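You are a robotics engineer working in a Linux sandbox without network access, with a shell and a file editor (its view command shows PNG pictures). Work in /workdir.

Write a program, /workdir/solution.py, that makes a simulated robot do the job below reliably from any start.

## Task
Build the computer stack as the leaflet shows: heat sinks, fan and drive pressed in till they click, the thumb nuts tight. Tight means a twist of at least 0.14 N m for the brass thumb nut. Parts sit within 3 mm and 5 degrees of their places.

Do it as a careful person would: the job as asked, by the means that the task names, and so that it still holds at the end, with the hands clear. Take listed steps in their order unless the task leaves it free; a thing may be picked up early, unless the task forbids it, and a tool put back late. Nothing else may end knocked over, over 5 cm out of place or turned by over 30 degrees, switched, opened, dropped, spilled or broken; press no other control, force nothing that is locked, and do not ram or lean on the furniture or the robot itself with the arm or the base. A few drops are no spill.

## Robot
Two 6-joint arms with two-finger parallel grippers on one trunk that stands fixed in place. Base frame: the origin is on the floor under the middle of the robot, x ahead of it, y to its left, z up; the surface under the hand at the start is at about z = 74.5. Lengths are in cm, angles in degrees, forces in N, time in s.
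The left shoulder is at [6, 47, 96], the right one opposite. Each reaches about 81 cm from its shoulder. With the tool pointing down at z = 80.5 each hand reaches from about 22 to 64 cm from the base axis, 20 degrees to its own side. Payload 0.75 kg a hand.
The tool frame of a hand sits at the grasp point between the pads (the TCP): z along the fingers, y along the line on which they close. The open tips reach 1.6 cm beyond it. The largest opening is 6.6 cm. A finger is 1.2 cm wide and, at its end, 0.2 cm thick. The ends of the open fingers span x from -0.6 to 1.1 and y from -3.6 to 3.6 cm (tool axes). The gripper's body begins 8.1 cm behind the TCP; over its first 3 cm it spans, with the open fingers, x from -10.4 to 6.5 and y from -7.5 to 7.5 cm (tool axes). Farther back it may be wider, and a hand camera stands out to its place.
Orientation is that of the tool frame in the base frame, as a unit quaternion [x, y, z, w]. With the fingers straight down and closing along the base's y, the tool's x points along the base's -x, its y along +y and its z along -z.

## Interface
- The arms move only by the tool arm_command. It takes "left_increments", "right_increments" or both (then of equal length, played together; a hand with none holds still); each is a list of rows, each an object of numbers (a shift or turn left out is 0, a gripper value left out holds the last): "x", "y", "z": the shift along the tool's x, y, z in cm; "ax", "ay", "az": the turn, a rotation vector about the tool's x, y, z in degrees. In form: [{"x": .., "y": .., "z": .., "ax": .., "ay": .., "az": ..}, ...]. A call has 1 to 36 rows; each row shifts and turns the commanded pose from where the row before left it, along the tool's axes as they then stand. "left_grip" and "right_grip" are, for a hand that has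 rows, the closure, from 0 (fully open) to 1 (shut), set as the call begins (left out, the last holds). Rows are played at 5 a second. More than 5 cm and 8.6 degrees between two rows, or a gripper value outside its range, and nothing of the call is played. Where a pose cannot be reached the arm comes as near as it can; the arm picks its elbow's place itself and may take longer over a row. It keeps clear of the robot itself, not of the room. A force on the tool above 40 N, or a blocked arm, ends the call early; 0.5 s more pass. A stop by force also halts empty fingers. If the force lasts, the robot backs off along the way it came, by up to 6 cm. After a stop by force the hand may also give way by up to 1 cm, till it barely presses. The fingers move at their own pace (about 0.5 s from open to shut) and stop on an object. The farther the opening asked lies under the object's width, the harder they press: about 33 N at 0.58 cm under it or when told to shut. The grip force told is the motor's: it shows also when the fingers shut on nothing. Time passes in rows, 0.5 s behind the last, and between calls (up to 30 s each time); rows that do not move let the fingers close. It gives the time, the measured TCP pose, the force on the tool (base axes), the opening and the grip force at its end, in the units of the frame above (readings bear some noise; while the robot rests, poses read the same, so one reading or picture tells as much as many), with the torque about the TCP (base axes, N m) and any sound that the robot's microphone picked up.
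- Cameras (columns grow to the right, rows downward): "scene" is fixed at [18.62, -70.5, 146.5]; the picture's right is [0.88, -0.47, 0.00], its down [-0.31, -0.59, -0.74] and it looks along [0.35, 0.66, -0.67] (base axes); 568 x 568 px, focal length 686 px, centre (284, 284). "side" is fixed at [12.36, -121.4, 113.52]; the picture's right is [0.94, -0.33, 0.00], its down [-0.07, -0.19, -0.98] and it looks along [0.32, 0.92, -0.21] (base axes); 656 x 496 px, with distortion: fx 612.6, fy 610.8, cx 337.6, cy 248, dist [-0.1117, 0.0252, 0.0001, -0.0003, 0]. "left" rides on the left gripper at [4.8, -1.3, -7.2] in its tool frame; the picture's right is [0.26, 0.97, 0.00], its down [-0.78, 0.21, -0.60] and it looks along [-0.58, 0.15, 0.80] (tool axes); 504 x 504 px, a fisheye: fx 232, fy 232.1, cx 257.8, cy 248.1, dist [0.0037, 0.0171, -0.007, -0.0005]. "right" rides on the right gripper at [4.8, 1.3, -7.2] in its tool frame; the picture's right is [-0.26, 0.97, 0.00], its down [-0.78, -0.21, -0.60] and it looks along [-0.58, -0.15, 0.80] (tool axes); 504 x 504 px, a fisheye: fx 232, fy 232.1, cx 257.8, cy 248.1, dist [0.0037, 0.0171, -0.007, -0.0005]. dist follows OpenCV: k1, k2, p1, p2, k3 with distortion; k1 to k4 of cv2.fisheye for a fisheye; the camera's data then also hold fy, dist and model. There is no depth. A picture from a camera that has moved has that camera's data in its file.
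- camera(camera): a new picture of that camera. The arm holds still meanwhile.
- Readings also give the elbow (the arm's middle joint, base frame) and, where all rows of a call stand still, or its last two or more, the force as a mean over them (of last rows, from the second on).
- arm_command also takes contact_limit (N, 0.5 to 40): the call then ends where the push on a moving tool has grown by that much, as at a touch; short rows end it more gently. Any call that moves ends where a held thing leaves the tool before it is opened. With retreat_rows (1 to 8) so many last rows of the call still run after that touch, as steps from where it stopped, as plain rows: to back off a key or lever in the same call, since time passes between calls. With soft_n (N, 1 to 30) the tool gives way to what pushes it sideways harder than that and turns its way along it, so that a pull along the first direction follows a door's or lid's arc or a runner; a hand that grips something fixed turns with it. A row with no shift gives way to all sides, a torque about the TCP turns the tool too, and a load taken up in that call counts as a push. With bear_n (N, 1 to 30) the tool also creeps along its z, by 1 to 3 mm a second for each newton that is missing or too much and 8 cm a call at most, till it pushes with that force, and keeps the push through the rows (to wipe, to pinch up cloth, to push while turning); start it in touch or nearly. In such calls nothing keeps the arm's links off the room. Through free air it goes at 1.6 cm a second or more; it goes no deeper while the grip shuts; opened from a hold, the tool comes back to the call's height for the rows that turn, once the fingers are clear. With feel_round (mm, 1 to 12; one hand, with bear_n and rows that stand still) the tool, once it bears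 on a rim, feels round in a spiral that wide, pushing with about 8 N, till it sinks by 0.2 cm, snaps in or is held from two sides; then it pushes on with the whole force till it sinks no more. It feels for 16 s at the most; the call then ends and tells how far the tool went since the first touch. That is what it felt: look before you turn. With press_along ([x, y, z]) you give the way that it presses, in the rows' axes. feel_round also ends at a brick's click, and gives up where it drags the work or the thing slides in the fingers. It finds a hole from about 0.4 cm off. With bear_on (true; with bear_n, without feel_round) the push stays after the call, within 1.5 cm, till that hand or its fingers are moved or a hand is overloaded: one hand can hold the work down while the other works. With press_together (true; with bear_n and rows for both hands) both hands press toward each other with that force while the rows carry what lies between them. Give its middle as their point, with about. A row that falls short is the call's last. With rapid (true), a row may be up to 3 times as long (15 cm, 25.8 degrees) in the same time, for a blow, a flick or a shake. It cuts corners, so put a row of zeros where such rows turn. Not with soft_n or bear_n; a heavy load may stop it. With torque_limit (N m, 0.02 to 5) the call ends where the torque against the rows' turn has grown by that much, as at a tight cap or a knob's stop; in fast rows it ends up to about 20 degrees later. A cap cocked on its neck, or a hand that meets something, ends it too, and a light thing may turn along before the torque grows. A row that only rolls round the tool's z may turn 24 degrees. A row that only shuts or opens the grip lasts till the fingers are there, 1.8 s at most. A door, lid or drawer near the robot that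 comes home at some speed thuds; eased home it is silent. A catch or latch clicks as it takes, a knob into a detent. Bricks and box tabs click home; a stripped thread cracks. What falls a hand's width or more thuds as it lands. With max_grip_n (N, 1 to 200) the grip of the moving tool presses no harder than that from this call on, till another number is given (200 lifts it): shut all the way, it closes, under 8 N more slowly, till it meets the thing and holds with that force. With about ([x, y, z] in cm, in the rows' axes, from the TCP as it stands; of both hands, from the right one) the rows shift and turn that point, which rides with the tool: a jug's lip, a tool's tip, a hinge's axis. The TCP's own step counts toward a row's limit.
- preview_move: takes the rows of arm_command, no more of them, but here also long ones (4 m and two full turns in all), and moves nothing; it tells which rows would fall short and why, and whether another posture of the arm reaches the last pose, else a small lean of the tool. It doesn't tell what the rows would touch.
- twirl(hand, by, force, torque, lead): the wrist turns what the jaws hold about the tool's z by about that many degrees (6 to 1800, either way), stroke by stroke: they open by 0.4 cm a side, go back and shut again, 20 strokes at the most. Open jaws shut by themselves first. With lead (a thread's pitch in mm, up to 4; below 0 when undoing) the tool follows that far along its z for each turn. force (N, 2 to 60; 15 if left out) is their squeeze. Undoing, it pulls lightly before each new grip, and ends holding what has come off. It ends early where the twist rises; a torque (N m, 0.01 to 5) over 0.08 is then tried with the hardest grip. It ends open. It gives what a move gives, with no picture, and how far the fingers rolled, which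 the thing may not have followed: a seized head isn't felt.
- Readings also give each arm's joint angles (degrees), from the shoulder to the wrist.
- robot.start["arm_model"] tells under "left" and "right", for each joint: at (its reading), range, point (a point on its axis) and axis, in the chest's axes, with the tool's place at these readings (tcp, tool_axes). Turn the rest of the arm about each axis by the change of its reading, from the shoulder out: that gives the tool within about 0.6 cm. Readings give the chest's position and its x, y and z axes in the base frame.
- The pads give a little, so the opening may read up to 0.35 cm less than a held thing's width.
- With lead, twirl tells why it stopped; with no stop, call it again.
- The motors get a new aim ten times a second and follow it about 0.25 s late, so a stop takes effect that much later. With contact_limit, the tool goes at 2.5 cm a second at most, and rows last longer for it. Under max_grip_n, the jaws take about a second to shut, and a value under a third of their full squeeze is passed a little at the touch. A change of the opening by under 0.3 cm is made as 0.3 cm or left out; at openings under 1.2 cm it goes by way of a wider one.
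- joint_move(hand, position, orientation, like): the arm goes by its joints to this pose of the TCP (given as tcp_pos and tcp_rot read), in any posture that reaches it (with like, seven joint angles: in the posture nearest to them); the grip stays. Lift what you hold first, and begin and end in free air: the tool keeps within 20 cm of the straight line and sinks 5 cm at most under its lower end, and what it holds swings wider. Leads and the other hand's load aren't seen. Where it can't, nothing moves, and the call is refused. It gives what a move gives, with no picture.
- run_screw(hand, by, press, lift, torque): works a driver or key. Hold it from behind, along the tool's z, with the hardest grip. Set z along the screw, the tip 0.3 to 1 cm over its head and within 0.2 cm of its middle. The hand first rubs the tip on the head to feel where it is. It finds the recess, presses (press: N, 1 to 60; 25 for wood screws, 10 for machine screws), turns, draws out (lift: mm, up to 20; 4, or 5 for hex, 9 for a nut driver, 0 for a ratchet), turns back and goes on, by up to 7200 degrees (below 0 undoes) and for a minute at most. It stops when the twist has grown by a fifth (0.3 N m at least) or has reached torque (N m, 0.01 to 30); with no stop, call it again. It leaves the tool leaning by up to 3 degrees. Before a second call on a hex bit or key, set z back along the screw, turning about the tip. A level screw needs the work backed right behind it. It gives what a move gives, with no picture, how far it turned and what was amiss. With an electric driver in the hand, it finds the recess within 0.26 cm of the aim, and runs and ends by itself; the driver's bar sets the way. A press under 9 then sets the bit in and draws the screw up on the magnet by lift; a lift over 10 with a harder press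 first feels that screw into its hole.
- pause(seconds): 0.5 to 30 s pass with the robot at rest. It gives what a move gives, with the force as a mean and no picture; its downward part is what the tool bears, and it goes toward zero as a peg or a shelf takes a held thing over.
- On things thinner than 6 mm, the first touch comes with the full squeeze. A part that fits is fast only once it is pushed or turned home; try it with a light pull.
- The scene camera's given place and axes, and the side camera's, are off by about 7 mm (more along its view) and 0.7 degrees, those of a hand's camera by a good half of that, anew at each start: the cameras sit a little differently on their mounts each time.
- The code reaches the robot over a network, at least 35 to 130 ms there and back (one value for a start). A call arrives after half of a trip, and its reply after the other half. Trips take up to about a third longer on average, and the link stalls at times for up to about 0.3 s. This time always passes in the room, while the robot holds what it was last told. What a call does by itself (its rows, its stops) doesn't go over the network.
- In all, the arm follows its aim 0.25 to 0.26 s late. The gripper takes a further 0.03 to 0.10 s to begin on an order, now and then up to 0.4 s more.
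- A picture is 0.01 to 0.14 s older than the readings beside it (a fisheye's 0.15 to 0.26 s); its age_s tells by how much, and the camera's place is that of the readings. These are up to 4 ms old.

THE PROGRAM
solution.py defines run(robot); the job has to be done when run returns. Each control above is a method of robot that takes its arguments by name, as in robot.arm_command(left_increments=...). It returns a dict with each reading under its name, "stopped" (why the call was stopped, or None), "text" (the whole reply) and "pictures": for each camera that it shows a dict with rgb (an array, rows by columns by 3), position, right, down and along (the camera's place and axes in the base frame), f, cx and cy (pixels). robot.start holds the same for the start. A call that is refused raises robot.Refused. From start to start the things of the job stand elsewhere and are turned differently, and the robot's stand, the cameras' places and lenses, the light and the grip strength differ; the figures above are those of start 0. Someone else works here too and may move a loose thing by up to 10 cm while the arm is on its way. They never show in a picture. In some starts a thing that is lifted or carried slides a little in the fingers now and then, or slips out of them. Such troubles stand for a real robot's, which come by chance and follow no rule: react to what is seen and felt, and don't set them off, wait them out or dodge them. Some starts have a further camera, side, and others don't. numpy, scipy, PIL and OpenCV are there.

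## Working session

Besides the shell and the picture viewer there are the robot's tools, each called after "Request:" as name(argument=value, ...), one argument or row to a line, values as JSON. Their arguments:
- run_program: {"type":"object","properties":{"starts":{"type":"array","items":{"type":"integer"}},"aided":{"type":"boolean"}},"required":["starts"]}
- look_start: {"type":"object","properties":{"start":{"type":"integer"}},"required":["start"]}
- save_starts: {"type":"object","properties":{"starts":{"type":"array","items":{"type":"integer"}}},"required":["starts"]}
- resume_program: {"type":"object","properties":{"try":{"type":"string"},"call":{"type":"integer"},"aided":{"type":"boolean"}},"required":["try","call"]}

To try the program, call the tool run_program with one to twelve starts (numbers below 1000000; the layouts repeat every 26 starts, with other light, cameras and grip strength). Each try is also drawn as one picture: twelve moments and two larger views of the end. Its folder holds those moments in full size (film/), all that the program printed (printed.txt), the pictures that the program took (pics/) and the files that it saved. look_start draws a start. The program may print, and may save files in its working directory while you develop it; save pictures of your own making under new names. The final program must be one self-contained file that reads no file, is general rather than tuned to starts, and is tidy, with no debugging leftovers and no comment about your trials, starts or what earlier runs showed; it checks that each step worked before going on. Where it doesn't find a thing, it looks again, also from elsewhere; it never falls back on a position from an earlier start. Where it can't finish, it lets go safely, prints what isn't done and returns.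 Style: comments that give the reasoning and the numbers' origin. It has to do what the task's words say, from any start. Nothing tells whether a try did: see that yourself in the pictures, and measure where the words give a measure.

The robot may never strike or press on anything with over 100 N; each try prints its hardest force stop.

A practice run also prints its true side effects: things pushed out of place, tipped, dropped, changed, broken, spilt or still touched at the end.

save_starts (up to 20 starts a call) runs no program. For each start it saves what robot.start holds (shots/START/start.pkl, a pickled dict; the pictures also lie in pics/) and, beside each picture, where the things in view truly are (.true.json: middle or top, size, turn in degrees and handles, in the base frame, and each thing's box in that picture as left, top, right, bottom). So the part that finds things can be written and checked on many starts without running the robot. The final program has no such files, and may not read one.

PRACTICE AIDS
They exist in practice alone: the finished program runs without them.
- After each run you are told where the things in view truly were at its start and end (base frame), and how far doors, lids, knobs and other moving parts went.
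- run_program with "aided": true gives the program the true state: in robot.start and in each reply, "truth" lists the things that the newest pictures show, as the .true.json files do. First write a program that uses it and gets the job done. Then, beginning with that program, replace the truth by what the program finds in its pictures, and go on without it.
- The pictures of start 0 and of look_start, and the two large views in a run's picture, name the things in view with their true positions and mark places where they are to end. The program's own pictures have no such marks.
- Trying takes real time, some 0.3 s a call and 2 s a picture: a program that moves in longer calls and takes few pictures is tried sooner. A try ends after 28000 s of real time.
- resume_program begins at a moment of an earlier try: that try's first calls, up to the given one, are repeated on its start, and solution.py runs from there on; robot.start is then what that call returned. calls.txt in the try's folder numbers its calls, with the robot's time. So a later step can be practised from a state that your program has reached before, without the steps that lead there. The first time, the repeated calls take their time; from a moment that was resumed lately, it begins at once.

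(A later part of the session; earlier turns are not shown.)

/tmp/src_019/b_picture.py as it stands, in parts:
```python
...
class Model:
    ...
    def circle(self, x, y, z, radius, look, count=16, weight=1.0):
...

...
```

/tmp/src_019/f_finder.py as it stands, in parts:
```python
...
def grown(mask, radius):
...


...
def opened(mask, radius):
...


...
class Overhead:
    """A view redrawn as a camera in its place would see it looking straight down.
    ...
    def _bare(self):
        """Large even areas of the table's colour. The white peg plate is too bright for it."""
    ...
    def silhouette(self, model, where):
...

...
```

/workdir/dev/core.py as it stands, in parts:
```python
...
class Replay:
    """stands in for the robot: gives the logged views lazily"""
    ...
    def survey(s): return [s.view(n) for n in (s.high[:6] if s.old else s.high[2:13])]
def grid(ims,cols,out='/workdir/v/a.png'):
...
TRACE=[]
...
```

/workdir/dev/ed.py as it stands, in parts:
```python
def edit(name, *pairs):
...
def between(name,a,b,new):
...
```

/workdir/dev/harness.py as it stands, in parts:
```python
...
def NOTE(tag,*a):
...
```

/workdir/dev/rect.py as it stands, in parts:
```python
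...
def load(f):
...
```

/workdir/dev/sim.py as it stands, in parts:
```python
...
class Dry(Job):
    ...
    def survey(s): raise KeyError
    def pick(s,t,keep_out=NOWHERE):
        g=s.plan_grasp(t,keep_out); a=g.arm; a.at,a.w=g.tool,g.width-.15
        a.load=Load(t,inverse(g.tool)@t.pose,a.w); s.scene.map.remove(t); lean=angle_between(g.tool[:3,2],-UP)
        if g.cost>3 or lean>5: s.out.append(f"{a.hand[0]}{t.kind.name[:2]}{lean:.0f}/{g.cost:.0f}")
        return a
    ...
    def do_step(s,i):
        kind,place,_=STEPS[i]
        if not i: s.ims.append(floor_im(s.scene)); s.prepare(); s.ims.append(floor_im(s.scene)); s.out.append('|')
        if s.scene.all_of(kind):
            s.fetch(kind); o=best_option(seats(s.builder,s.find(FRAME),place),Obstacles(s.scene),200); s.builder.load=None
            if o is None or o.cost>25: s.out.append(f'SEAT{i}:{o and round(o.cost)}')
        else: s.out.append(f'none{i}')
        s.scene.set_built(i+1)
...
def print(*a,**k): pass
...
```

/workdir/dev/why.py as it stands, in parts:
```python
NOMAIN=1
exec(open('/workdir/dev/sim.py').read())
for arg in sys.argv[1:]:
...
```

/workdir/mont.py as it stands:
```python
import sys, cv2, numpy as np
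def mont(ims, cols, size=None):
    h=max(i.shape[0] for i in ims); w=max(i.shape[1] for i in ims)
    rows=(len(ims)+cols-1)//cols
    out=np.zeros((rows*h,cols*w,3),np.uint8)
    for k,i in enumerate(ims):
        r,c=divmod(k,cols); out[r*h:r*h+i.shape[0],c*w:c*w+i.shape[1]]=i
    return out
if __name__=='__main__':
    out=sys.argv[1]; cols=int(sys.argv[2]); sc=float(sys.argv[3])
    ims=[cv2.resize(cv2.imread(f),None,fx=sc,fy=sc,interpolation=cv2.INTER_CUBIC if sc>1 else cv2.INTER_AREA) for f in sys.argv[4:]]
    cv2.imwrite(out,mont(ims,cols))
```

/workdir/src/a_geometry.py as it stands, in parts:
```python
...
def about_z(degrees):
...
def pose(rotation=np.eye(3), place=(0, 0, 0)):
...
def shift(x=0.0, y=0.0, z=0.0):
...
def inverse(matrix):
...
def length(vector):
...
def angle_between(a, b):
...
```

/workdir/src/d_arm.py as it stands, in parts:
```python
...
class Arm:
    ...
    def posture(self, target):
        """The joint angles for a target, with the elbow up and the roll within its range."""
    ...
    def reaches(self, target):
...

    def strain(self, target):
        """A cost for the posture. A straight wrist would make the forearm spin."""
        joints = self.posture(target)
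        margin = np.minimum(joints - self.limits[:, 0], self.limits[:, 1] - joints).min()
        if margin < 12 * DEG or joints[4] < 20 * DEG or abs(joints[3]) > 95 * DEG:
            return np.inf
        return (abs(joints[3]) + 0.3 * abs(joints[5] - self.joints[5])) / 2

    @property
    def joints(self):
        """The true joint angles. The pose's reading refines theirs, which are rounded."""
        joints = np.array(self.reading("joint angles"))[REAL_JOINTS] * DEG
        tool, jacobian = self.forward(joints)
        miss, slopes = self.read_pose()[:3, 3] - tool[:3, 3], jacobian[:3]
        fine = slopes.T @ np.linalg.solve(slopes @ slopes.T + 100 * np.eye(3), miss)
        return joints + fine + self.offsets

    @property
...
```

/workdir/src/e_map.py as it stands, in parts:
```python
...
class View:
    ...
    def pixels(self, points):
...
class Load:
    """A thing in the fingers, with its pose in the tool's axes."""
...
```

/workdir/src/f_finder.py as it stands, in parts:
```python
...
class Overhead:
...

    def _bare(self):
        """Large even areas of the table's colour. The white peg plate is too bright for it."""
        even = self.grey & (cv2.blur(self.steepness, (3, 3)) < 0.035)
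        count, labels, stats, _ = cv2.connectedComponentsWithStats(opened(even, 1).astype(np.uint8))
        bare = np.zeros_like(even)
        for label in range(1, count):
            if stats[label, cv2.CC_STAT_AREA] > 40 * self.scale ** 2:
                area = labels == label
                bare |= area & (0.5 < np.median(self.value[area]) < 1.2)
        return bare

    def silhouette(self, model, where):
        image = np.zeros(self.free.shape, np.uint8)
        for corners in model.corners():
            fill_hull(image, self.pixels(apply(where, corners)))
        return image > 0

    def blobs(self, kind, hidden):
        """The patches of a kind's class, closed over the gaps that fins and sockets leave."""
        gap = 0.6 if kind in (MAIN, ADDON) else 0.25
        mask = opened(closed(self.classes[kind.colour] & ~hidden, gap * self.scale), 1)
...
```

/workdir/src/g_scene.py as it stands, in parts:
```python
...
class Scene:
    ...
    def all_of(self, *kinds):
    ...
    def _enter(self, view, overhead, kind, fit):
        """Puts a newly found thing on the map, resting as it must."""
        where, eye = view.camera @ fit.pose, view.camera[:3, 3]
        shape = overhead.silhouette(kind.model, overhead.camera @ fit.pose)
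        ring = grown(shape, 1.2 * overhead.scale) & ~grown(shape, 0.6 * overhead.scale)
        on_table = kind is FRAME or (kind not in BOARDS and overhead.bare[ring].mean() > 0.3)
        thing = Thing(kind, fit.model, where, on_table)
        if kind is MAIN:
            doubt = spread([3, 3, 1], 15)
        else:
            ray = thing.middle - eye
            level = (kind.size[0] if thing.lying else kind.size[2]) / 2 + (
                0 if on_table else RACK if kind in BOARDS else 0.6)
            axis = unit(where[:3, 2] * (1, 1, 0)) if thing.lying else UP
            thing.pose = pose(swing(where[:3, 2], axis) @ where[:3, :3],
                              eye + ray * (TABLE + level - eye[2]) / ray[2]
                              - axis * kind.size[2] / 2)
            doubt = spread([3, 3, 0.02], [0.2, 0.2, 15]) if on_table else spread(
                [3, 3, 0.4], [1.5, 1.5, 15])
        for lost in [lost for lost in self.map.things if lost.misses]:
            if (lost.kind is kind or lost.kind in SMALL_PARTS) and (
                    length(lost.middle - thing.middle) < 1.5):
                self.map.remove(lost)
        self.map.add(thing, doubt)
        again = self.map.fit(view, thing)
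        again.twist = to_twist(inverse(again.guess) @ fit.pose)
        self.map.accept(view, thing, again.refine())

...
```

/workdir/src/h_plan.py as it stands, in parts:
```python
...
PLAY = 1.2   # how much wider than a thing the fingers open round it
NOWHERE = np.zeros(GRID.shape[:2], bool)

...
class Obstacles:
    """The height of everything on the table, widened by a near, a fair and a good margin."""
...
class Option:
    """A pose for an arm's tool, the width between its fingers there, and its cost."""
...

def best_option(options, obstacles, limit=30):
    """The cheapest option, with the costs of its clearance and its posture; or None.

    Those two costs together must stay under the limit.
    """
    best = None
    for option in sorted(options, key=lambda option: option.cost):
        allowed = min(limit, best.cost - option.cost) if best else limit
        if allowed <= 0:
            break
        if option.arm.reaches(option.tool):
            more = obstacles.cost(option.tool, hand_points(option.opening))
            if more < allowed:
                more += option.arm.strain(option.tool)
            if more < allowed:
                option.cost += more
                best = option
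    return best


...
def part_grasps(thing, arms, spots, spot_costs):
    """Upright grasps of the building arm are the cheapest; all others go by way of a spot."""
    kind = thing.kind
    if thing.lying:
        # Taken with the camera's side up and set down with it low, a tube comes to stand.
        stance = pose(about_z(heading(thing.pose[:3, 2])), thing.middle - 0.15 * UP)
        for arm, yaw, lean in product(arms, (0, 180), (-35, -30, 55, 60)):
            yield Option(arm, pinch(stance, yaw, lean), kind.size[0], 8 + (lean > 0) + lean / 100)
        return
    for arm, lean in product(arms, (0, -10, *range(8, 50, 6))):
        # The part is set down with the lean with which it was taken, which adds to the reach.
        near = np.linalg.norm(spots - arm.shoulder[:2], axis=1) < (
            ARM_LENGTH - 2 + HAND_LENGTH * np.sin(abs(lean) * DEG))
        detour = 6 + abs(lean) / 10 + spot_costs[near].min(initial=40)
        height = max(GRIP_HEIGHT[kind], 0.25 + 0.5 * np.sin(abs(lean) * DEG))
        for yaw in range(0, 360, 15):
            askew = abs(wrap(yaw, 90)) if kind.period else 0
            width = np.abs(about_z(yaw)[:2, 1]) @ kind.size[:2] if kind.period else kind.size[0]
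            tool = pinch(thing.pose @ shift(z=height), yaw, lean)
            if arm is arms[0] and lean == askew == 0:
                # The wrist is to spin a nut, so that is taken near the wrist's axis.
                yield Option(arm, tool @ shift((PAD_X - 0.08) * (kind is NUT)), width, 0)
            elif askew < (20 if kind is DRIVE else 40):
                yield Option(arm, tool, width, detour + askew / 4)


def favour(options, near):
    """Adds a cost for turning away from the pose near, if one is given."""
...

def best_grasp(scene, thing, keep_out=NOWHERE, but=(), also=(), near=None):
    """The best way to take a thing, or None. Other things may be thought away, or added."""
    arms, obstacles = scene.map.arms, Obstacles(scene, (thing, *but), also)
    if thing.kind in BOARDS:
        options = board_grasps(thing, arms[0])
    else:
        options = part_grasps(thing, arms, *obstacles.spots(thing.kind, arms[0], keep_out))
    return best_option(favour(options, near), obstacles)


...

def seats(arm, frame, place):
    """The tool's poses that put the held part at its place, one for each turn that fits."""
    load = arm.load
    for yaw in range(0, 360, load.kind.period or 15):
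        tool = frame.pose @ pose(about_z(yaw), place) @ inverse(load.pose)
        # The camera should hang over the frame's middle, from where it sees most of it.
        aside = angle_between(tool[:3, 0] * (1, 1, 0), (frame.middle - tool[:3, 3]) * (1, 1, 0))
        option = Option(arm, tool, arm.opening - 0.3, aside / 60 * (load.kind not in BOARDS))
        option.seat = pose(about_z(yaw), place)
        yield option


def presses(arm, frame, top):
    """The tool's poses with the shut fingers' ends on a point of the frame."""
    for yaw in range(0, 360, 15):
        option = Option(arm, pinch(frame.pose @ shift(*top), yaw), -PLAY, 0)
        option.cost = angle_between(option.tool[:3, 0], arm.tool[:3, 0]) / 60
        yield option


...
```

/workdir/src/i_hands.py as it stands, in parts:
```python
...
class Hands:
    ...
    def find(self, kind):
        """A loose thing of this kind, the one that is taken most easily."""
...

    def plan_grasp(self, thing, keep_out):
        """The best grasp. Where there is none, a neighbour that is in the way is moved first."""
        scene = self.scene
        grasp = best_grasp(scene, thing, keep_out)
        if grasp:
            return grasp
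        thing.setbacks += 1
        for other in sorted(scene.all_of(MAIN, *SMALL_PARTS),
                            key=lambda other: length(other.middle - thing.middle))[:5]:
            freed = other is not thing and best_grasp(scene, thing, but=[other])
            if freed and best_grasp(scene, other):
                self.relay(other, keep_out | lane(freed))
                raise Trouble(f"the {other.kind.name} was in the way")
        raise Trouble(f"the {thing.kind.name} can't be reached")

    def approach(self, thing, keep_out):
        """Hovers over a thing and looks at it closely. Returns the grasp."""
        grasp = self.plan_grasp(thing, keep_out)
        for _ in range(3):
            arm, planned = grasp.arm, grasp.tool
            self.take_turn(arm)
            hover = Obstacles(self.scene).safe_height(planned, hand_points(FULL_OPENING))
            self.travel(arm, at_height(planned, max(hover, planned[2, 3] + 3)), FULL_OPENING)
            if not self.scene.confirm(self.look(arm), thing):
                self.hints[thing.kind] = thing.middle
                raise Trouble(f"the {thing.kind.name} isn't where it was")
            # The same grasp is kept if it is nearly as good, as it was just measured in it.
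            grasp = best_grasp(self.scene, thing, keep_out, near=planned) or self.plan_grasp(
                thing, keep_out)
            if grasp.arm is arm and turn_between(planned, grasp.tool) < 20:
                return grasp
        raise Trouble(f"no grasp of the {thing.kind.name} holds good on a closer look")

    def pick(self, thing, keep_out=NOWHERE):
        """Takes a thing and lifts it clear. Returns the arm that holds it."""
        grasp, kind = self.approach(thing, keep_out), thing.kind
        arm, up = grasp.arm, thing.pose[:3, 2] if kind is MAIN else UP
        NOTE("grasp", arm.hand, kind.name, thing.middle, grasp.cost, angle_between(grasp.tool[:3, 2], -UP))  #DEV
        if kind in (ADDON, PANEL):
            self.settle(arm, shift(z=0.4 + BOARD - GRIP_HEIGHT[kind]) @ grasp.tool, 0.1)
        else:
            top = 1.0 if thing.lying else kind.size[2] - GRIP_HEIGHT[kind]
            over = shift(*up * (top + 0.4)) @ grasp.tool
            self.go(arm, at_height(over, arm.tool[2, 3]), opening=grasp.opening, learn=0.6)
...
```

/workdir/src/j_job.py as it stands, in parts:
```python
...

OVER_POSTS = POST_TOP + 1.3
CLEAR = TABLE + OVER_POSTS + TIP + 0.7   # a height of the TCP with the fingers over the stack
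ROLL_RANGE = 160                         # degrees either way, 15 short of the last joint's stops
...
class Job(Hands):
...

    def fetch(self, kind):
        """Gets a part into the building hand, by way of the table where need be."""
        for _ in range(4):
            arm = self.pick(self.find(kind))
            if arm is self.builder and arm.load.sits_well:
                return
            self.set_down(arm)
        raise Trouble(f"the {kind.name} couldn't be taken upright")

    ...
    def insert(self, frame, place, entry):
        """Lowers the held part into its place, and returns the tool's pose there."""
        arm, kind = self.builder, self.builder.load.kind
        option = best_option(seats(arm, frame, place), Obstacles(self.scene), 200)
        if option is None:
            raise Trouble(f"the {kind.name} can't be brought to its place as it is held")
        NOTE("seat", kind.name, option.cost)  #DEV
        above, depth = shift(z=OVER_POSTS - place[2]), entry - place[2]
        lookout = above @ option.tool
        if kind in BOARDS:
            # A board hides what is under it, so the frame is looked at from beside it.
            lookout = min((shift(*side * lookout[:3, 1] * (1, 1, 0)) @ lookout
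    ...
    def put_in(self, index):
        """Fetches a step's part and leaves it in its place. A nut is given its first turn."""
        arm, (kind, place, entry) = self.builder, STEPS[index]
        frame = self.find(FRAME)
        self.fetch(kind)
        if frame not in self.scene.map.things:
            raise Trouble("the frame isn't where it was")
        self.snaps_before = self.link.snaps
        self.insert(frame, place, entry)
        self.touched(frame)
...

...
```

View /workdir/v/a.png

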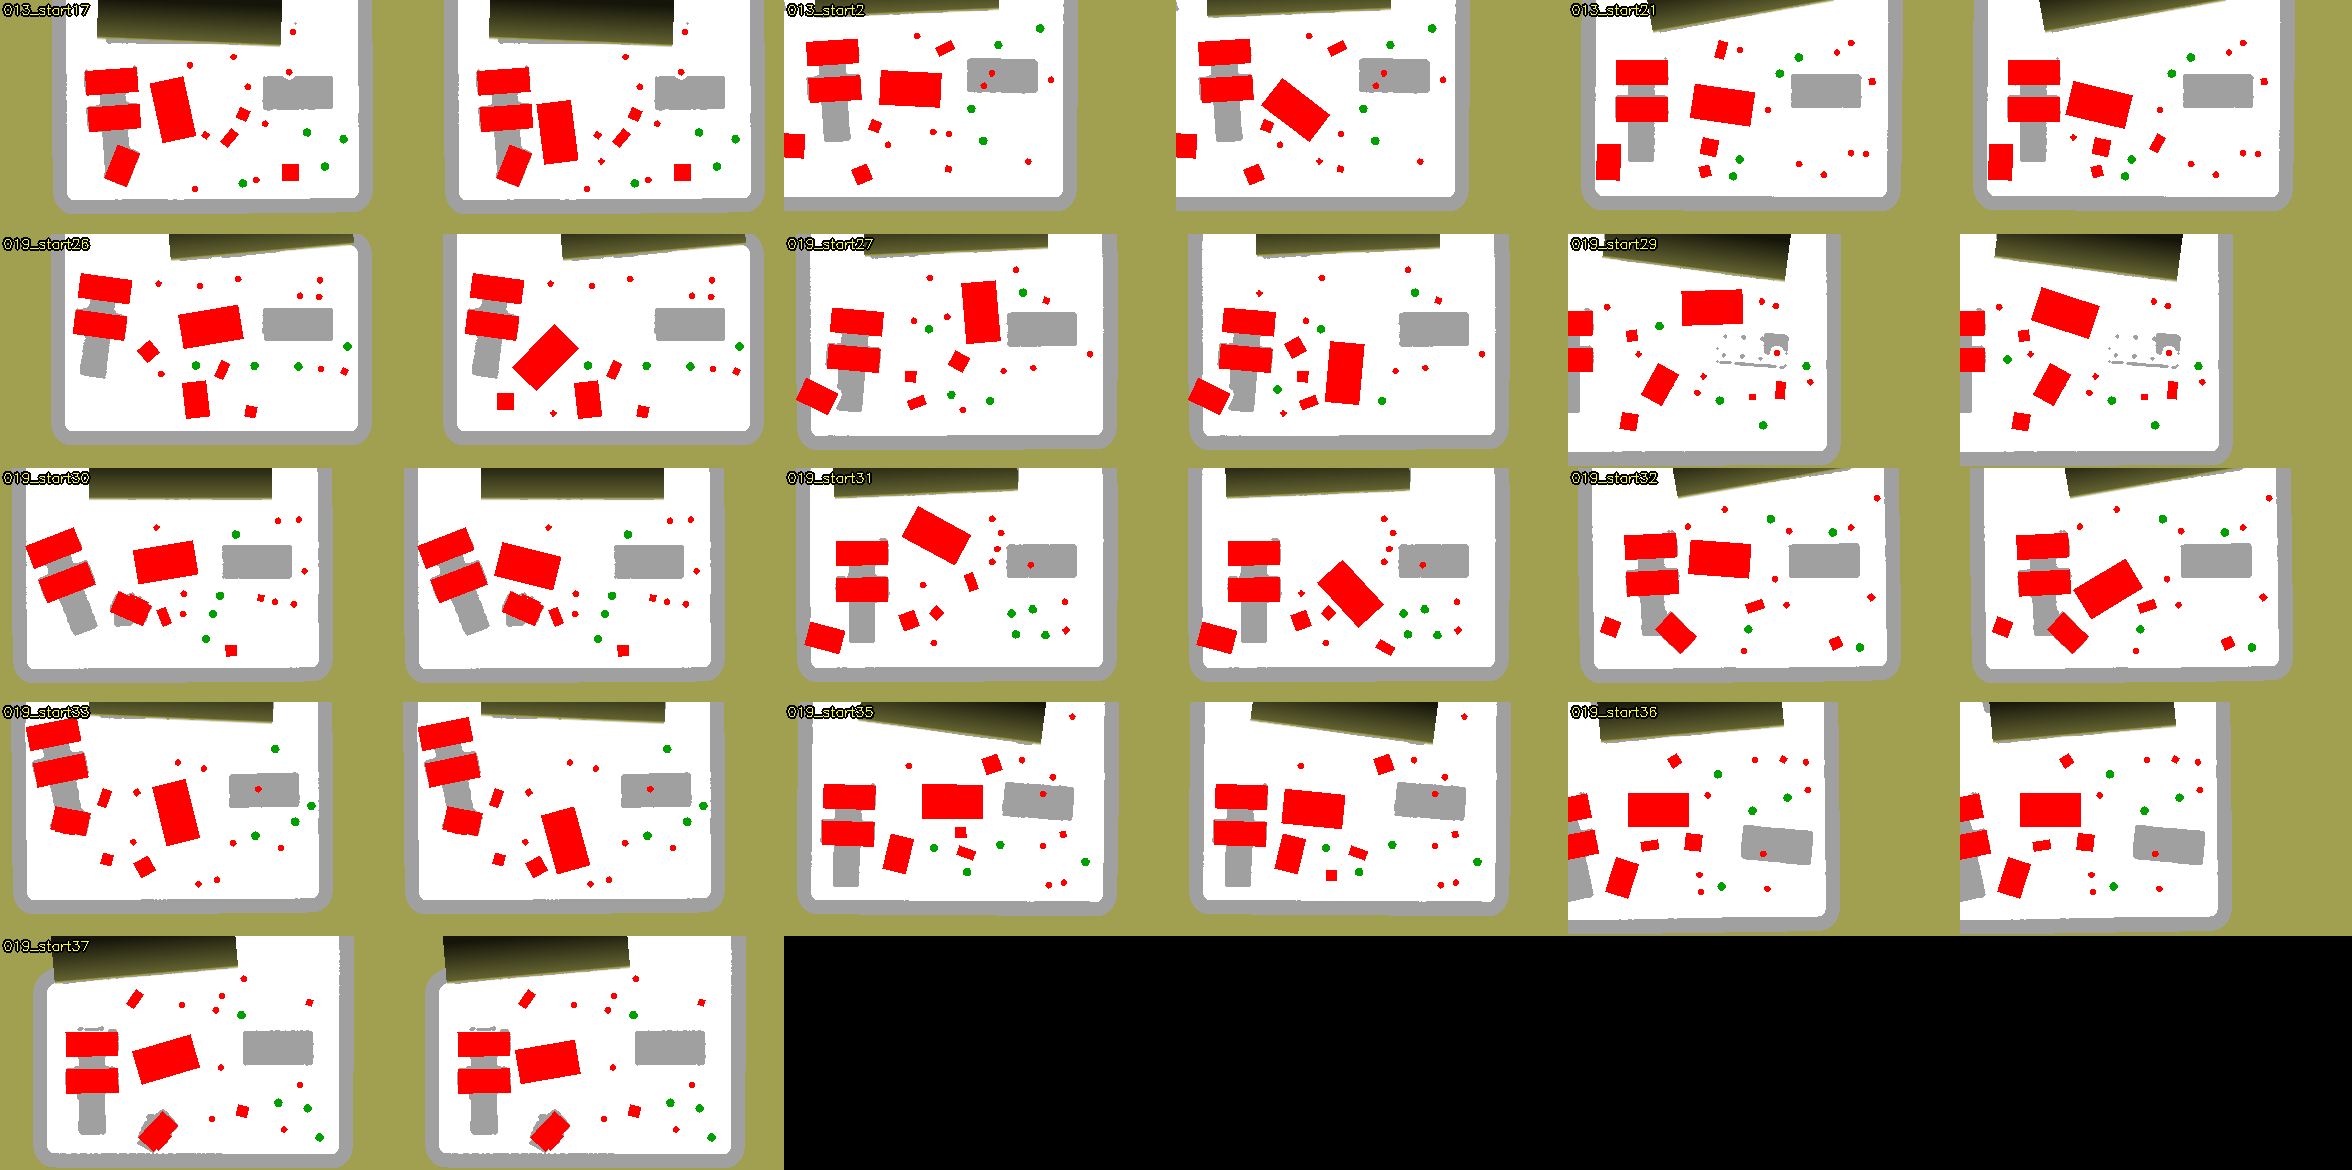

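```bash
cd /workdir; python - <<'E'
exec(open('/workdir/dev/core.py').read())
r=Replay('019_start29'); a=r.arms['left']
print(a.limits/DEG, a.home/DEG)
# max shoulder seen in runs
for run in ['013_start2','013_start17','013_start21','018_start21']:
    log=pickle.load(open(f'runs/{run}/log.pkl','rb'))
    for h in('left','right'):
        J=np.array([e[2][h+'_joint angles'] for e in log if h+'_joint angles' in e[2]])
        print(run,h,J.min(0),J.max(0))
E
```

```text
[[-175.  175.]
 [-104.   70.]
 [   2.  178.]
 [-175.  175.]
 [-105.  126.]
 [-175.  175.]] [32.02 -8.13 93.84  0.05 95.12 31.8 ]
013_start2 left [-10.4 -34.1   0.   30.3 -10.8  21.3 -71.6] [ 62.2  56.2   0.  134.1   4.3  96.3 135.2]
013_start2 right [-19.9 -30.1   0.   31.3 -16.4  54.2 -19.8] [ 61.3  50.2   0.  129.7   0.2  85.6  61.3]
013_start17 left [   9.1  -34.3    0.    28.8  -52.5   22.5 -126.1] [ 76.   56.8   0.  132.7   0.2  94.8 108.5]
013_start17 right [  16.1  -30.8    0.    31.6  -34.8   25.9 -153. ] [ 72.5  57.5   0.  129.9  49.7  97.1 119.3]
013_start21 left [   6.1  -34.5    0.    28.2  -56.1   25.5 -159.7] [ 66.1  57.1   0.  133.4   3.8  98.  157.7]
013_start21 right [ 25.1 -30.    0.   32.5 -16.2  34.3 -15.5] [ 61.9  57.8   0.  129.4   0.2  97.6 117.7]
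018_start21 left [   9.   -34.     0.    37.   -10.1   44.1 -160.2] [ 55.9  46.7   0.  131.9   1.7  89.6 163.5]
018_start21 right [ 26.1 -30.2   0.   31.6 -12.4  70.   26.4] [ 60.5  50.    0.  130.3   0.   97.4  60.2]
```

```bash
cd /workdir; cat dev/ov.py; python - <<'E'
exec(open('/workdir/dev/core.py').read())
ims=[]
for run in ['019_start29','019_start30']:
    r=Replay(run); V=r.survey()
    for v in V:
        o=Overhead(v)
        p=o.pixels(np.array([46,-12,TABLE]))
        if v.arm.hand=='right' and len(ims)%3<3 and np.abs(p-300).max()<200:
            val=np.dstack([(o.value*150).clip(0,255).astype(np.uint8)]*3)
            val[o.bare,0]=0
            ims.append(val[100:500,100:500])
            px=np.rint(p).astype(int); print(run,p,np.median(o.value[px[1]-10:px[1]+10,px[0]-10:px[0]+10]))
grid(ims,5)
E
```

```text
# ov.py run k...: overhead classes of survey views
exec(open('/workdir/dev/core.py').read())
ims=[]
for a in sys.argv[1:]:
    run,ks=a.split(':'); r=Replay(run); ns=r.high[-11:]
    for h in('left','right'): Overhead(r.view([n for n in ns if h in r.log[n][2]['pictures']][0]))
    for k in ks.split(','):
        v=r.view(ns[int(k)]); o=Overhead(v)
        im=np.zeros(o.free.shape+(3,),np.uint8); im[o.free]=90; im[o.bare]=200
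        for n,c in dict(dark=(0,0,0),warm=(0,160,255),red=(0,0,255),blue=(255,100,0),purple=(200,0,200),striped=(0,255,0)).items(): im[o.classes[n]]=c
        ims+=[label(np.ascontiguousarray(v.picture.rgb[...,::-1]).astype(np.uint8),f'{run} {k} tint {v.arm.tint.round()}'),cv2.resize(im.transpose(1,0,2)[::-1,::-1],(504,504))]
grid(ims,4)
019_start29 [416.06 262.6 ] 0.85801107
019_start29 [416.91 392.69] 0.25194743
019_start29 [342.97 364.83] 0.9491484
019_start29 [280.34 390.31] 1.0085413
019_start29 [299.43 258.97] 0.9854596
019_start30 [419.91 262.6 ] 0.66654944
019_start30 [419.04 394.29] 0.970449
019_start30 [346.78 365.43] 0.9676159
019_start30 [282.85 391.91] 0.9773071
019_start30 [302.65 260.15] 0.96709937
```

View /workdir/v/a.png

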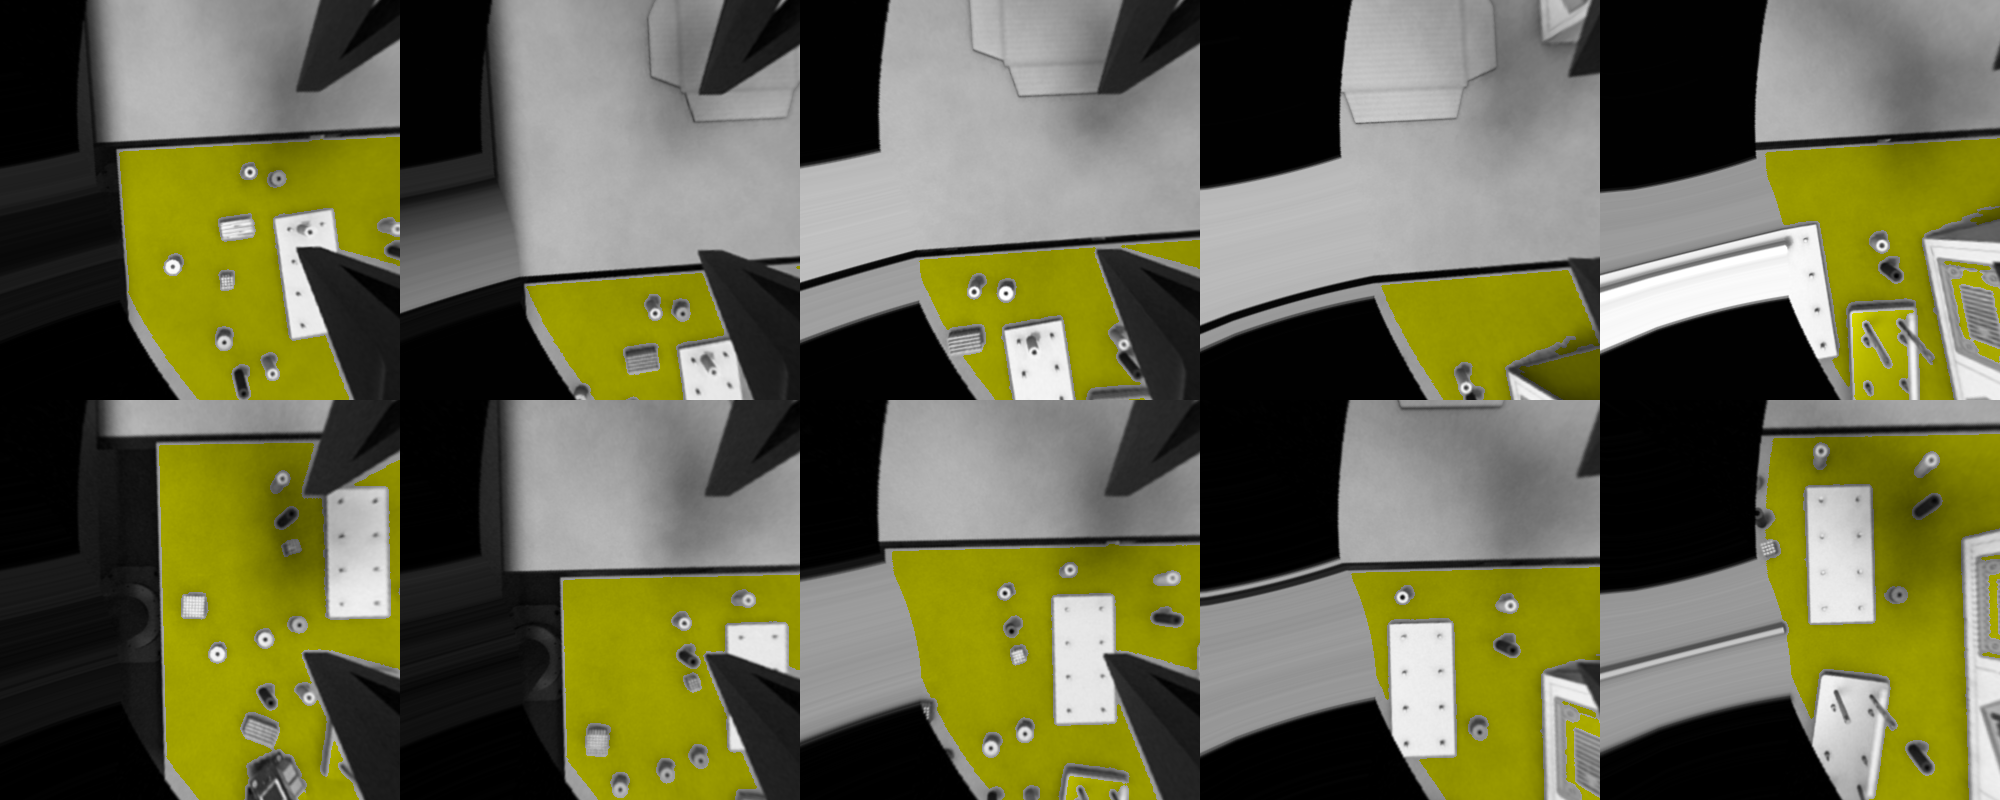

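```bash
cd /workdir; python - <<'E'
exec(open('/workdir/dev/core.py').read())
ims=[]
for run in ['019_start29']:
    r=Replay(run); V=r.survey()
    for v in V:
        o=Overhead(v)
        if v.arm.hand=='left':
            val=np.dstack([(o.value*150).clip(0,255).astype(np.uint8)]*3)
            val[o.bare,0]=0
            ims.append(cv2.resize(val,(450,450)))
grid(ims,3)
E
```

```text
(no output)
```

View /workdir/v/a.png

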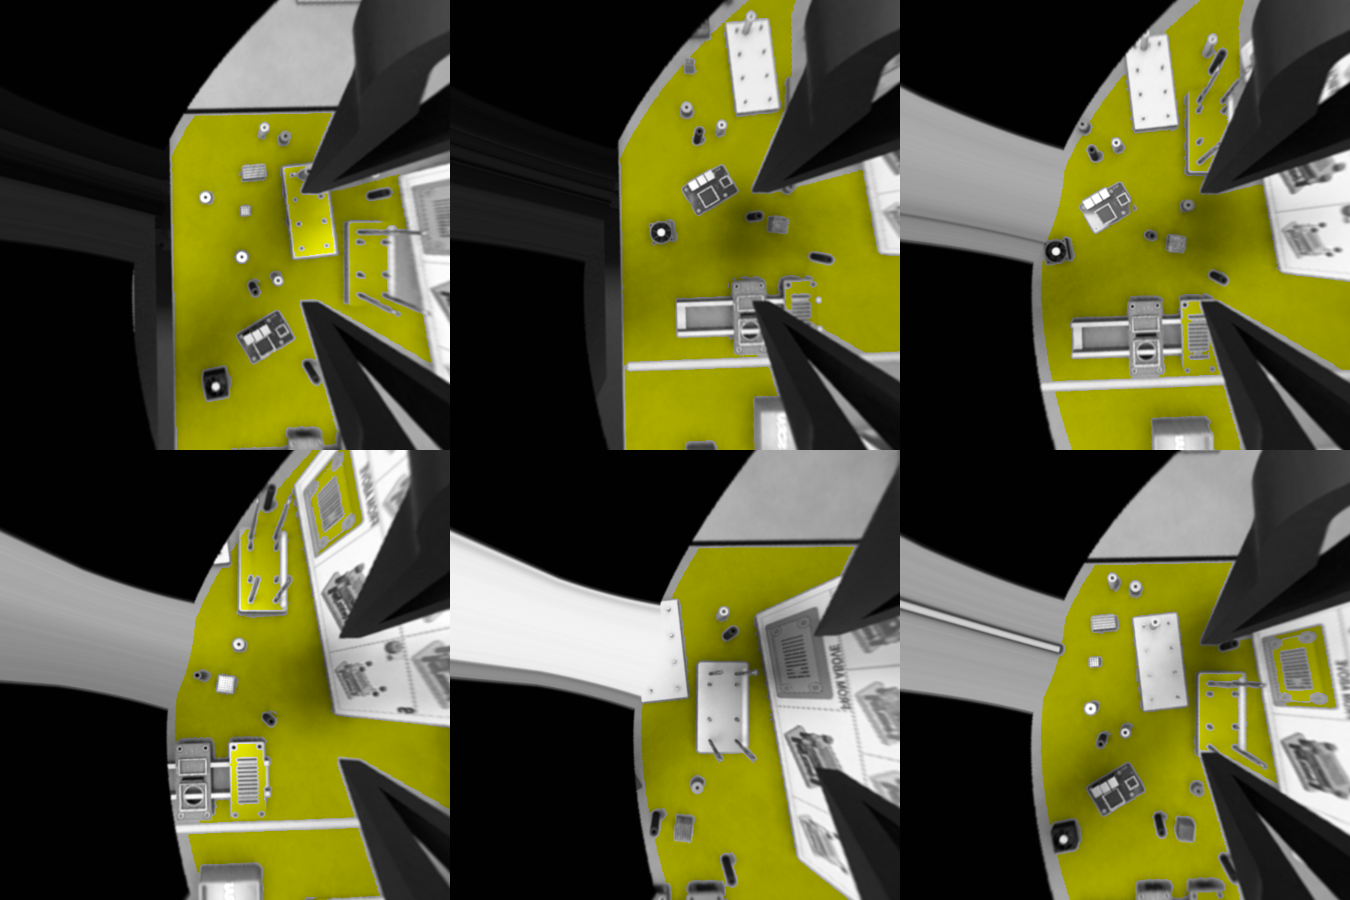

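```bash
cd /workdir; cat dev/ed.py; cat > /tmp/e.py <<'E'
exec(open('/workdir/dev/ed.py').read())
between('f_finder','    def _bare(self):','    def silhouette(','''    def _bare(self):
        """Large even areas of the table's colour.

        The white peg plate is too bright for it, or in a shadow, brighter than the table beside it.
        """
        even = self.grey & (cv2.blur(self.steepness, (3, 3)) < 0.035)
        _, labels, stats, _ = cv2.connectedComponentsWithStats(opened(even, 1).astype(np.uint8))
        sizes, bare = stats[1:, cv2.CC_STAT_AREA], np.zeros_like(even)
        square = np.ones((int(3 * self.scale),) * 2, np.uint8)
        for label in 1 + np.argsort(-sizes)[:np.count_nonzero(sizes > 40 * self.scale ** 2)]:
            area = labels == label
            inner, outer = (mask & (cv2.dilate(other.astype(np.uint8), square) > 0)
                            for mask, other in ((area, bare), (bare, area)))
            stands_out = inner.any() and outer.any() and (
                np.median(self.value[inner]) > 1.14 * np.median(self.value[outer]))
            if 0.5 < np.median(self.value[area]) < 1.2 and not stands_out:
                bare |= area
        return bare

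''')
between('d_arm','    def strain(self, target):','    @property\n    def joints','''    def strain(self, target):
        """A cost for the posture. A straight wrist would make the forearm spin."""
        joints = self.posture(target)
        margins = np.minimum(joints - self.limits[:, 0], self.limits[:, 1] - joints) / DEG
        # The shoulder needs nearly all of its range for the farthest parts.
        if margins[1] < 0.5 or margins[5] < 10 or joints[4] < 12 * DEG or abs(joints[3]) > 95 * DEG:
            return np.inf
        return (abs(joints[3]) + 0.3 * abs(joints[5] - self.joints[5])) / 2 + (
            max(4 - margins[1], 0) + max(25 - joints[4] / DEG, 0) / 4)

''')
edit('h_plan',
('range(8, 50, 6)','range(8, 51, 6)'),
('''def best_option(options, obstacles, limit=30):
    """The cheapest option, with the costs of its clearance and its posture; or None.

    Those two costs together must stay under the limit.
    """''','''def best_option(options, obstacles, limit=30, sequel=None):
    """The cheapest option, with the costs of its clearance, posture and sequel; or None.

    Those three costs together must stay under the limit.
    """'''),
('''            if more < allowed:
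                option.cost += more''','''            if more < allowed and sequel:
                more += sequel(option)
            if more < allowed:
                option.cost += more'''),
('''def best_grasp(scene, thing, keep_out=NOWHERE, but=(), also=(), near=None):
    """The best way to take a thing, or None. Other things may be thought away, or added."""
    arms, obstacles = scene.map.arms, Obstacles(scene, (thing, *but), also)
''','''def best_grasp(scene, thing, keep_out=NOWHERE, but=(), also=(), near=None, place=None):
    """The best way to take a thing, or None. Other things may be thought away, or added.

    If it is to go to a place in the frame, a grasp must also let the hand get there.
    """
    def seating(grasp):
        load = Load(thing, inverse(grasp.tool) @ thing.pose, grasp.width)
        if grasp.arm is not arms[0] or not load.sits_well:
            return 0
        seat = best_seat(grasp.arm, load, frames[0], place, obstacles)
        return min(seat.cost / 10, 5) if seat else np.inf

    arms, obstacles = scene.map.arms, Obstacles(scene, (thing, *but), also)
    frames = scene.all_of(FRAME) if place and thing.kind.period else []
'''),
('    return best_option(favour(options, near), obstacles)','    return best_option(favour(options, near), obstacles, sequel=frames and seating)'),
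)
between('h_plan','def seats(arm, frame, place):','def presses(','''def best_seat(arm, load, frame, place, obstacles):
    """The best pose of the tool that puts its load at a place in the frame, or None."""
    options = []
    for yaw in range(0, 360, load.kind.period or 15):
        tool = frame.pose @ pose(about_z(yaw), place) @ inverse(load.pose)
        # The camera should hang over the frame's middle, from where it sees most of it.
        aside = angle_between(tool[:3, 0] * (1, 1, 0), (frame.middle - tool[:3, 3]) * (1, 1, 0))
        option = Option(arm, tool, load.width - 0.3, aside / 60 * (load.kind not in BOARDS))
        option.seat = pose(about_z(yaw), place)
        if arm.reaches(shift(z=OVER_POSTS - place[2]) @ tool):
            options.append(option)
    return best_option(options, obstacles, 200)


''')
edit('h_plan',("NOWHERE = np.zeros","OVER_POSTS = POST_TOP + 1.3   # the height at which a part's underside passes over the frame\nNOWHERE = np.zeros"))
edit('j_job',("OVER_POSTS = POST_TOP + 1.3\n",""),
("best_option(seats(arm, frame, place), Obstacles(self.scene), 200)","best_seat(arm, arm.load, frame, place, Obstacles(self.scene))"),
("    def fetch(self, kind):","    def fetch(self, kind, place):"),
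("self.pick(self.find(kind))","self.pick(self.find(kind), place=place)"),
("self.fetch(kind)","self.fetch(kind, place)"))
edit('i_hands',
("    def plan_grasp(self, thing, keep_out):","    def plan_grasp(self, thing, keep_out, place=None, near=None):"),
("        grasp = best_grasp(scene, thing, keep_out)\n        if grasp:","        grasp = best_grasp(scene, thing, keep_out, near=near, place=place)\n        if grasp:"),
("best_grasp(scene, thing, but=[other])","best_grasp(scene, thing, but=[other], place=place)"),
("    def approach(self, thing, keep_out):","    def approach(self, thing, keep_out, place):"),
("        grasp = self.plan_grasp(thing, keep_out)\n","        grasp = self.plan_grasp(thing, keep_out, place)\n"),
("""            grasp = best_grasp(self.scene, thing, keep_out, near=planned) or self.plan_grasp(
                thing, keep_out)
""","""            grasp = self.plan_grasp(thing, keep_out, place, near=planned)
"""),
("    def pick(self, thing, keep_out=NOWHERE):","    def pick(self, thing, keep_out=NOWHERE, place=None):"),
("self.approach(thing, keep_out), thing.kind","self.approach(thing, keep_out, place), thing.kind"))
s=open('/workdir/dev/sim.py').read()
s=s.replace("def pick(s,t,keep_out=NOWHERE):","def pick(s,t,keep_out=NOWHERE,place=None):").replace("s.plan_grasp(t,keep_out)","s.plan_grasp(t,keep_out,place)").replace("s.fetch(kind); o=best_option(seats(s.builder,s.find(FRAME),place),Obstacles(s.scene),200)","s.fetch(kind,place); o=best_seat(s.builder,s.builder.load,s.find(FRAME),place,Obstacles(s.scene))")
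open('/workdir/dev/sim.py','w').write(s)
E
python /tmp/e.py; cat dev/t4.py; time python dev/t4.py runs/019_start29 runs/019_start30; time python dev/sim.py
```

```text
def edit(name, *pairs):
    p=f'/workdir/src/{name}.py'; s=open(p).read()
    for a,b in pairs:
        assert s.count(a)==1,(name,a,s.count(a)); s=s.replace(a,b)
    open(p,'w').write(s)
def between(name,a,b,new):
    p=f'/workdir/src/{name}.py'; s=open(p).read(); i=s.index(a); j=s.index(b,i) if b else len(s)
    open(p,'w').write(s[:i]+new+s[j:])
exec(open('/workdir/dev/core.py').read())
from multiprocessing import Pool
def one(run):
    r=Replay(run); V=r.survey()
    t0=time.time(); sc=Scene(r.arms.values()); TRACE.clear(); sc.take_in(V)
    os.makedirs('/tmp/maps',exist_ok=True)
    pickle.dump(dict(arms=[{k:getattr(a,k) for k in('offsets','mount','tint')} for a in sc.map.arms],things=[(t.kind.name,t.pose,t.on_table,t.misses,t.setbacks) for t in sc.map.things],cov=sc.map.covariance,floor=sc.floor.__dict__),open(f'/tmp/maps/{run}.pkl','wb'))
    new=[(float(round(a[2].support+a[3],2)),a[1][:7]) for a in TRACE if a[0]=='new' and a[1] not in('frame','main board','add-on board','top panel') and a[2].support>.55 and a[3]>.6]
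    print(run,'%.0fs'%(time.time()-t0),compare(sc.map.things,r.truth),sorted(new)[:3],flush=True); return label(floor_im(sc),run)
with Pool(2) as p: grid(p.map(one,[os.path.basename(a) for a in sys.argv[1:] if os.path.exists(a+'/log.pkl')],1),5)
019_start29 18s nuts 4 maxerr [0.78 0.34 0.58] OFF short spacer yaw 0 tilt 0/0 dz -0.58 [(1.41, 'long sp'), (1.43, 'thumb n'), (1.47, 'long sp')]
019_start30 20s nuts 4 maxerr [0.57 0.18 0.17] MISSING fan [37.6, 21.0, 75.1] tilt 0 [(1.44, 'short s'), (1.52, 'short s'), (1.53, 'long sp')]
013_start17 40s PULL6/3 | rla0/6>1 rlo0/6>1 rlo32/9>2 rlo44/11>3 rfa0/6>1 rdr0/6>0 rsh0/6>1 rsh0/6>1 lsh26/9>2 rsh10/12>2 rth0/6>0 rth0/6>2 rth0/6>2 rth0/6>2
013_start2 41s ldr32/10>2 PULL2/1 | rlo0/6>0 llo22/8>1 rsh0/6>2 lsh20/8>2 rsh28/9>1 rth38/10>2 rth50/29>2
013_start21 34s PULL3/2 | rsm0/6>2 llo8/7>0 rlo14/8>2 llo26/9>2 ldr20/8>2 rsh0/6>1 rsh0/6>1 rsh0/6>1 rsh14/8>2 rth32/9>2 rth32/10>1
019_start26 69s >1>1 PULL18/11 PULL9/5 | rla0/6>1 rsm0/6>2 lsm0/5 SEAT2:46 rlo8/7>3 llo20/8>2 rlo32/9>2 llo44/11>2 rdr0/6>0 rsh0/6>2 rsh0/6>2 rsh0/6>2 rth0/6>1 rth0/6>2 rth0/6>2
019_start27 78s >2 llo8/7>2>1>2 PULL17/9 PULL8/4 | rsm14/8>3 rlo0/7>2 rlo0/7>1 rlo44/11>4 rsh0/7>2 lsh20/8>1 rth26/9>2
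019_start29 71s >0>1 PULL14/7 PULL4/2 | llo26/9>2 rsh0/6>1 lsh32/9>2 FAIL13[array([45., -0.])] rth0/6>1
019_start30 32s PULL10/6 | lma29/6 rsm8/7>2 rlo8/7>2 rlo10/7>2 llo14/8>1 none8 rsh8/7>2 rsh8/7>2 rsh8/7>2 rth0/6>0 rth26/9>1
019_start32 40s PULL12/6 PULL2/1 | lma9/1 rla0/6>1 rsm0/6>2 rlo0/6>0 llo26/9>1 rlo32/9>2 rsh8/7>2 lsh10/7>1 rsh32/13>3 rth0/6>1 rth8/7>2 lth44/12>2
019_start31 64s >1>3 PULL18/10 PULL7/4 | rsm8/7>2 rlo10/7>2 llo20/8>1 rlo20/8>2 rsh0/6>1 rsh32/9>2 rsh44/13>2 rth0/6>1 rth0/6>0 rth0/6>1 rth0/6>0
019_start33 45s lsh26/9>2 PULL6/3 | lma16/2 rlo0/6>0 rlo1/6>1 rsh0/6>1 lsh32/9>2 lto5/4 rth0/6>2 rth0/6>1 rth0/7>2 rth20/8>2
019_start35 40s >1 PULL8/4 | rsm0/6>1 rlo0/6>1 rlo0/6>1 rlo38/10>3 rfa44/11>2 rsh0/6>1 rsh2/6>1 rsh0/7>2 rsh26/9>2 rth0/6>1
019_start36 25s | rsm38/12>2 rlo26/9>2 rsh8/7>2 lsh32/9>1 lth8/7>0 rth10/7>2
019_start37 34s PULL3/2 | lma31/2 rla0/6>1 rsm0/6>2 rlo0/6>1 rlo26/9>1 rlo32/9>2 rlo32/9>2 none8 ldr26/9>1 rsh0/6>0 rsh0/6>1 lsh20/8>1 rth0/6>1 rth0/6>2 rth0/6>1 rth10/7>1
real	0m21.785s
user	0m39.157s
sys	0m1.210s

real	5m23.565s
user	10m9.102s
sys	0m1.485s
```

```bash
cd /workdir; cat > /tmp/e.py <<'E'
exec(open('/workdir/dev/ed.py').read())
edit('g_scene',('''        ring = grown(shape, 1.2 * overhead.scale) & ~grown(shape, 0.6 * overhead.scale)
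        on_table = kind is FRAME or (kind not in BOARDS and overhead.bare[ring].mean() > 0.3)
''','''        foot = overhead.pixels((overhead.camera @ fit.pose)[:3, 3])
        ring = cv2.circle(np.zeros(shape.shape, np.uint8), np.rint(foot).astype(int).tolist(),
                          round((length(kind.size[:2]) / 2 + 0.8) * overhead.scale), 1, -1) > 0
        ring &= overhead.free & ~grown(shape, 0.5 * overhead.scale)
        NOTE("ring", kind.name, overhead.bare[ring].mean())  #DEV
        on_table = kind is FRAME or (
            kind not in BOARDS and np.count_nonzero(overhead.bare & ring) >= 0.2 * ring.sum())
'''))
s=open('/workdir/dev/t4.py').read()
s=s.replace("sorted(new)[:3]","sorted((round(float(a[2]),2),a[1][:7]) for a in TRACE if a[0]=='ring' and a[2]<.6 and a[1] not in('frame','main board','add-on board','top panel'))")
open('/workdir/dev/t4.py','w').write(s)
E
python /tmp/e.py; time python dev/t4.py runs/019_* runs/013_*
```

```text
019_start26 19s nuts 4 maxerr [0.67 0.37 0.54] OFF add-on board yaw 0 tilt 2/0 dz 0.46; OFF top panel yaw 0 tilt 1/0 dz 0.54 []
019_start27 20s nuts 4 maxerr [0.84 0.22 0.1 ] OFF small heat sink yaw -17 tilt 0/0 dz -0.00 []
019_start29 19s nuts 4 maxerr [0.64 0.33 0.2 ]  [(0.0, 'short s'), (0.22, 'thumb n')]
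019_start30 21s nuts 4 maxerr [0.57 0.18 0.17] MISSING fan [37.6, 21.0, 75.1] tilt 0 []
019_start31 17s nuts 4 maxerr [0.32 0.16 0.31] OFF top panel yaw 0 tilt 0/0 dz 0.31 [(0.0, 'long sp')]
019_start32 18s nuts 4 maxerr [0.82 0.82 0.19] OFF small heat sink yaw -9 tilt 0/0 dz -0.01 []
019_start33 20s nuts 4 maxerr [0.49 0.22 0.12]  [(0.0, 'long sp')]
019_start35 20s nuts 4 maxerr [0.27 0.54 0.05]  [(0.0, 'short s')]
019_start36 23s nuts 4 maxerr [0.98 0.76 0.43] OFF add-on board yaw 0 tilt 1/0 dz 0.35; OFF top panel yaw 0 tilt 1/0 dz 0.43 [(0.0, 'long sp')]
019_start37 22s nuts 4 maxerr [0.36 0.2  0.21] MISSING fan [26.8, 13.7, 75.1] tilt 0 []
013_start17 22s nuts 4 maxerr [0.48 0.31 0.14]  [(0.11, 'thumb n'), (0.39, 'short s'), (0.51, 'long sp')]
013_start2 26s nuts 4 maxerr [0.64 0.41 0.31] OFF main board yaw -0 tilt 1/0 dz 0.31; OFF top panel yaw -0 tilt 1/0 dz 0.27 [(0.0, 'long sp'), (0.0, 'short s')]
013_start21 21s nuts 4 maxerr [0.79 0.37 0.07] OFF small heat sink yaw 5 tilt 0/0 dz 0.00 [(0.49, 'short s')]
real	2m28.273s
user	4m29.961s
sys	0m2.064s
```

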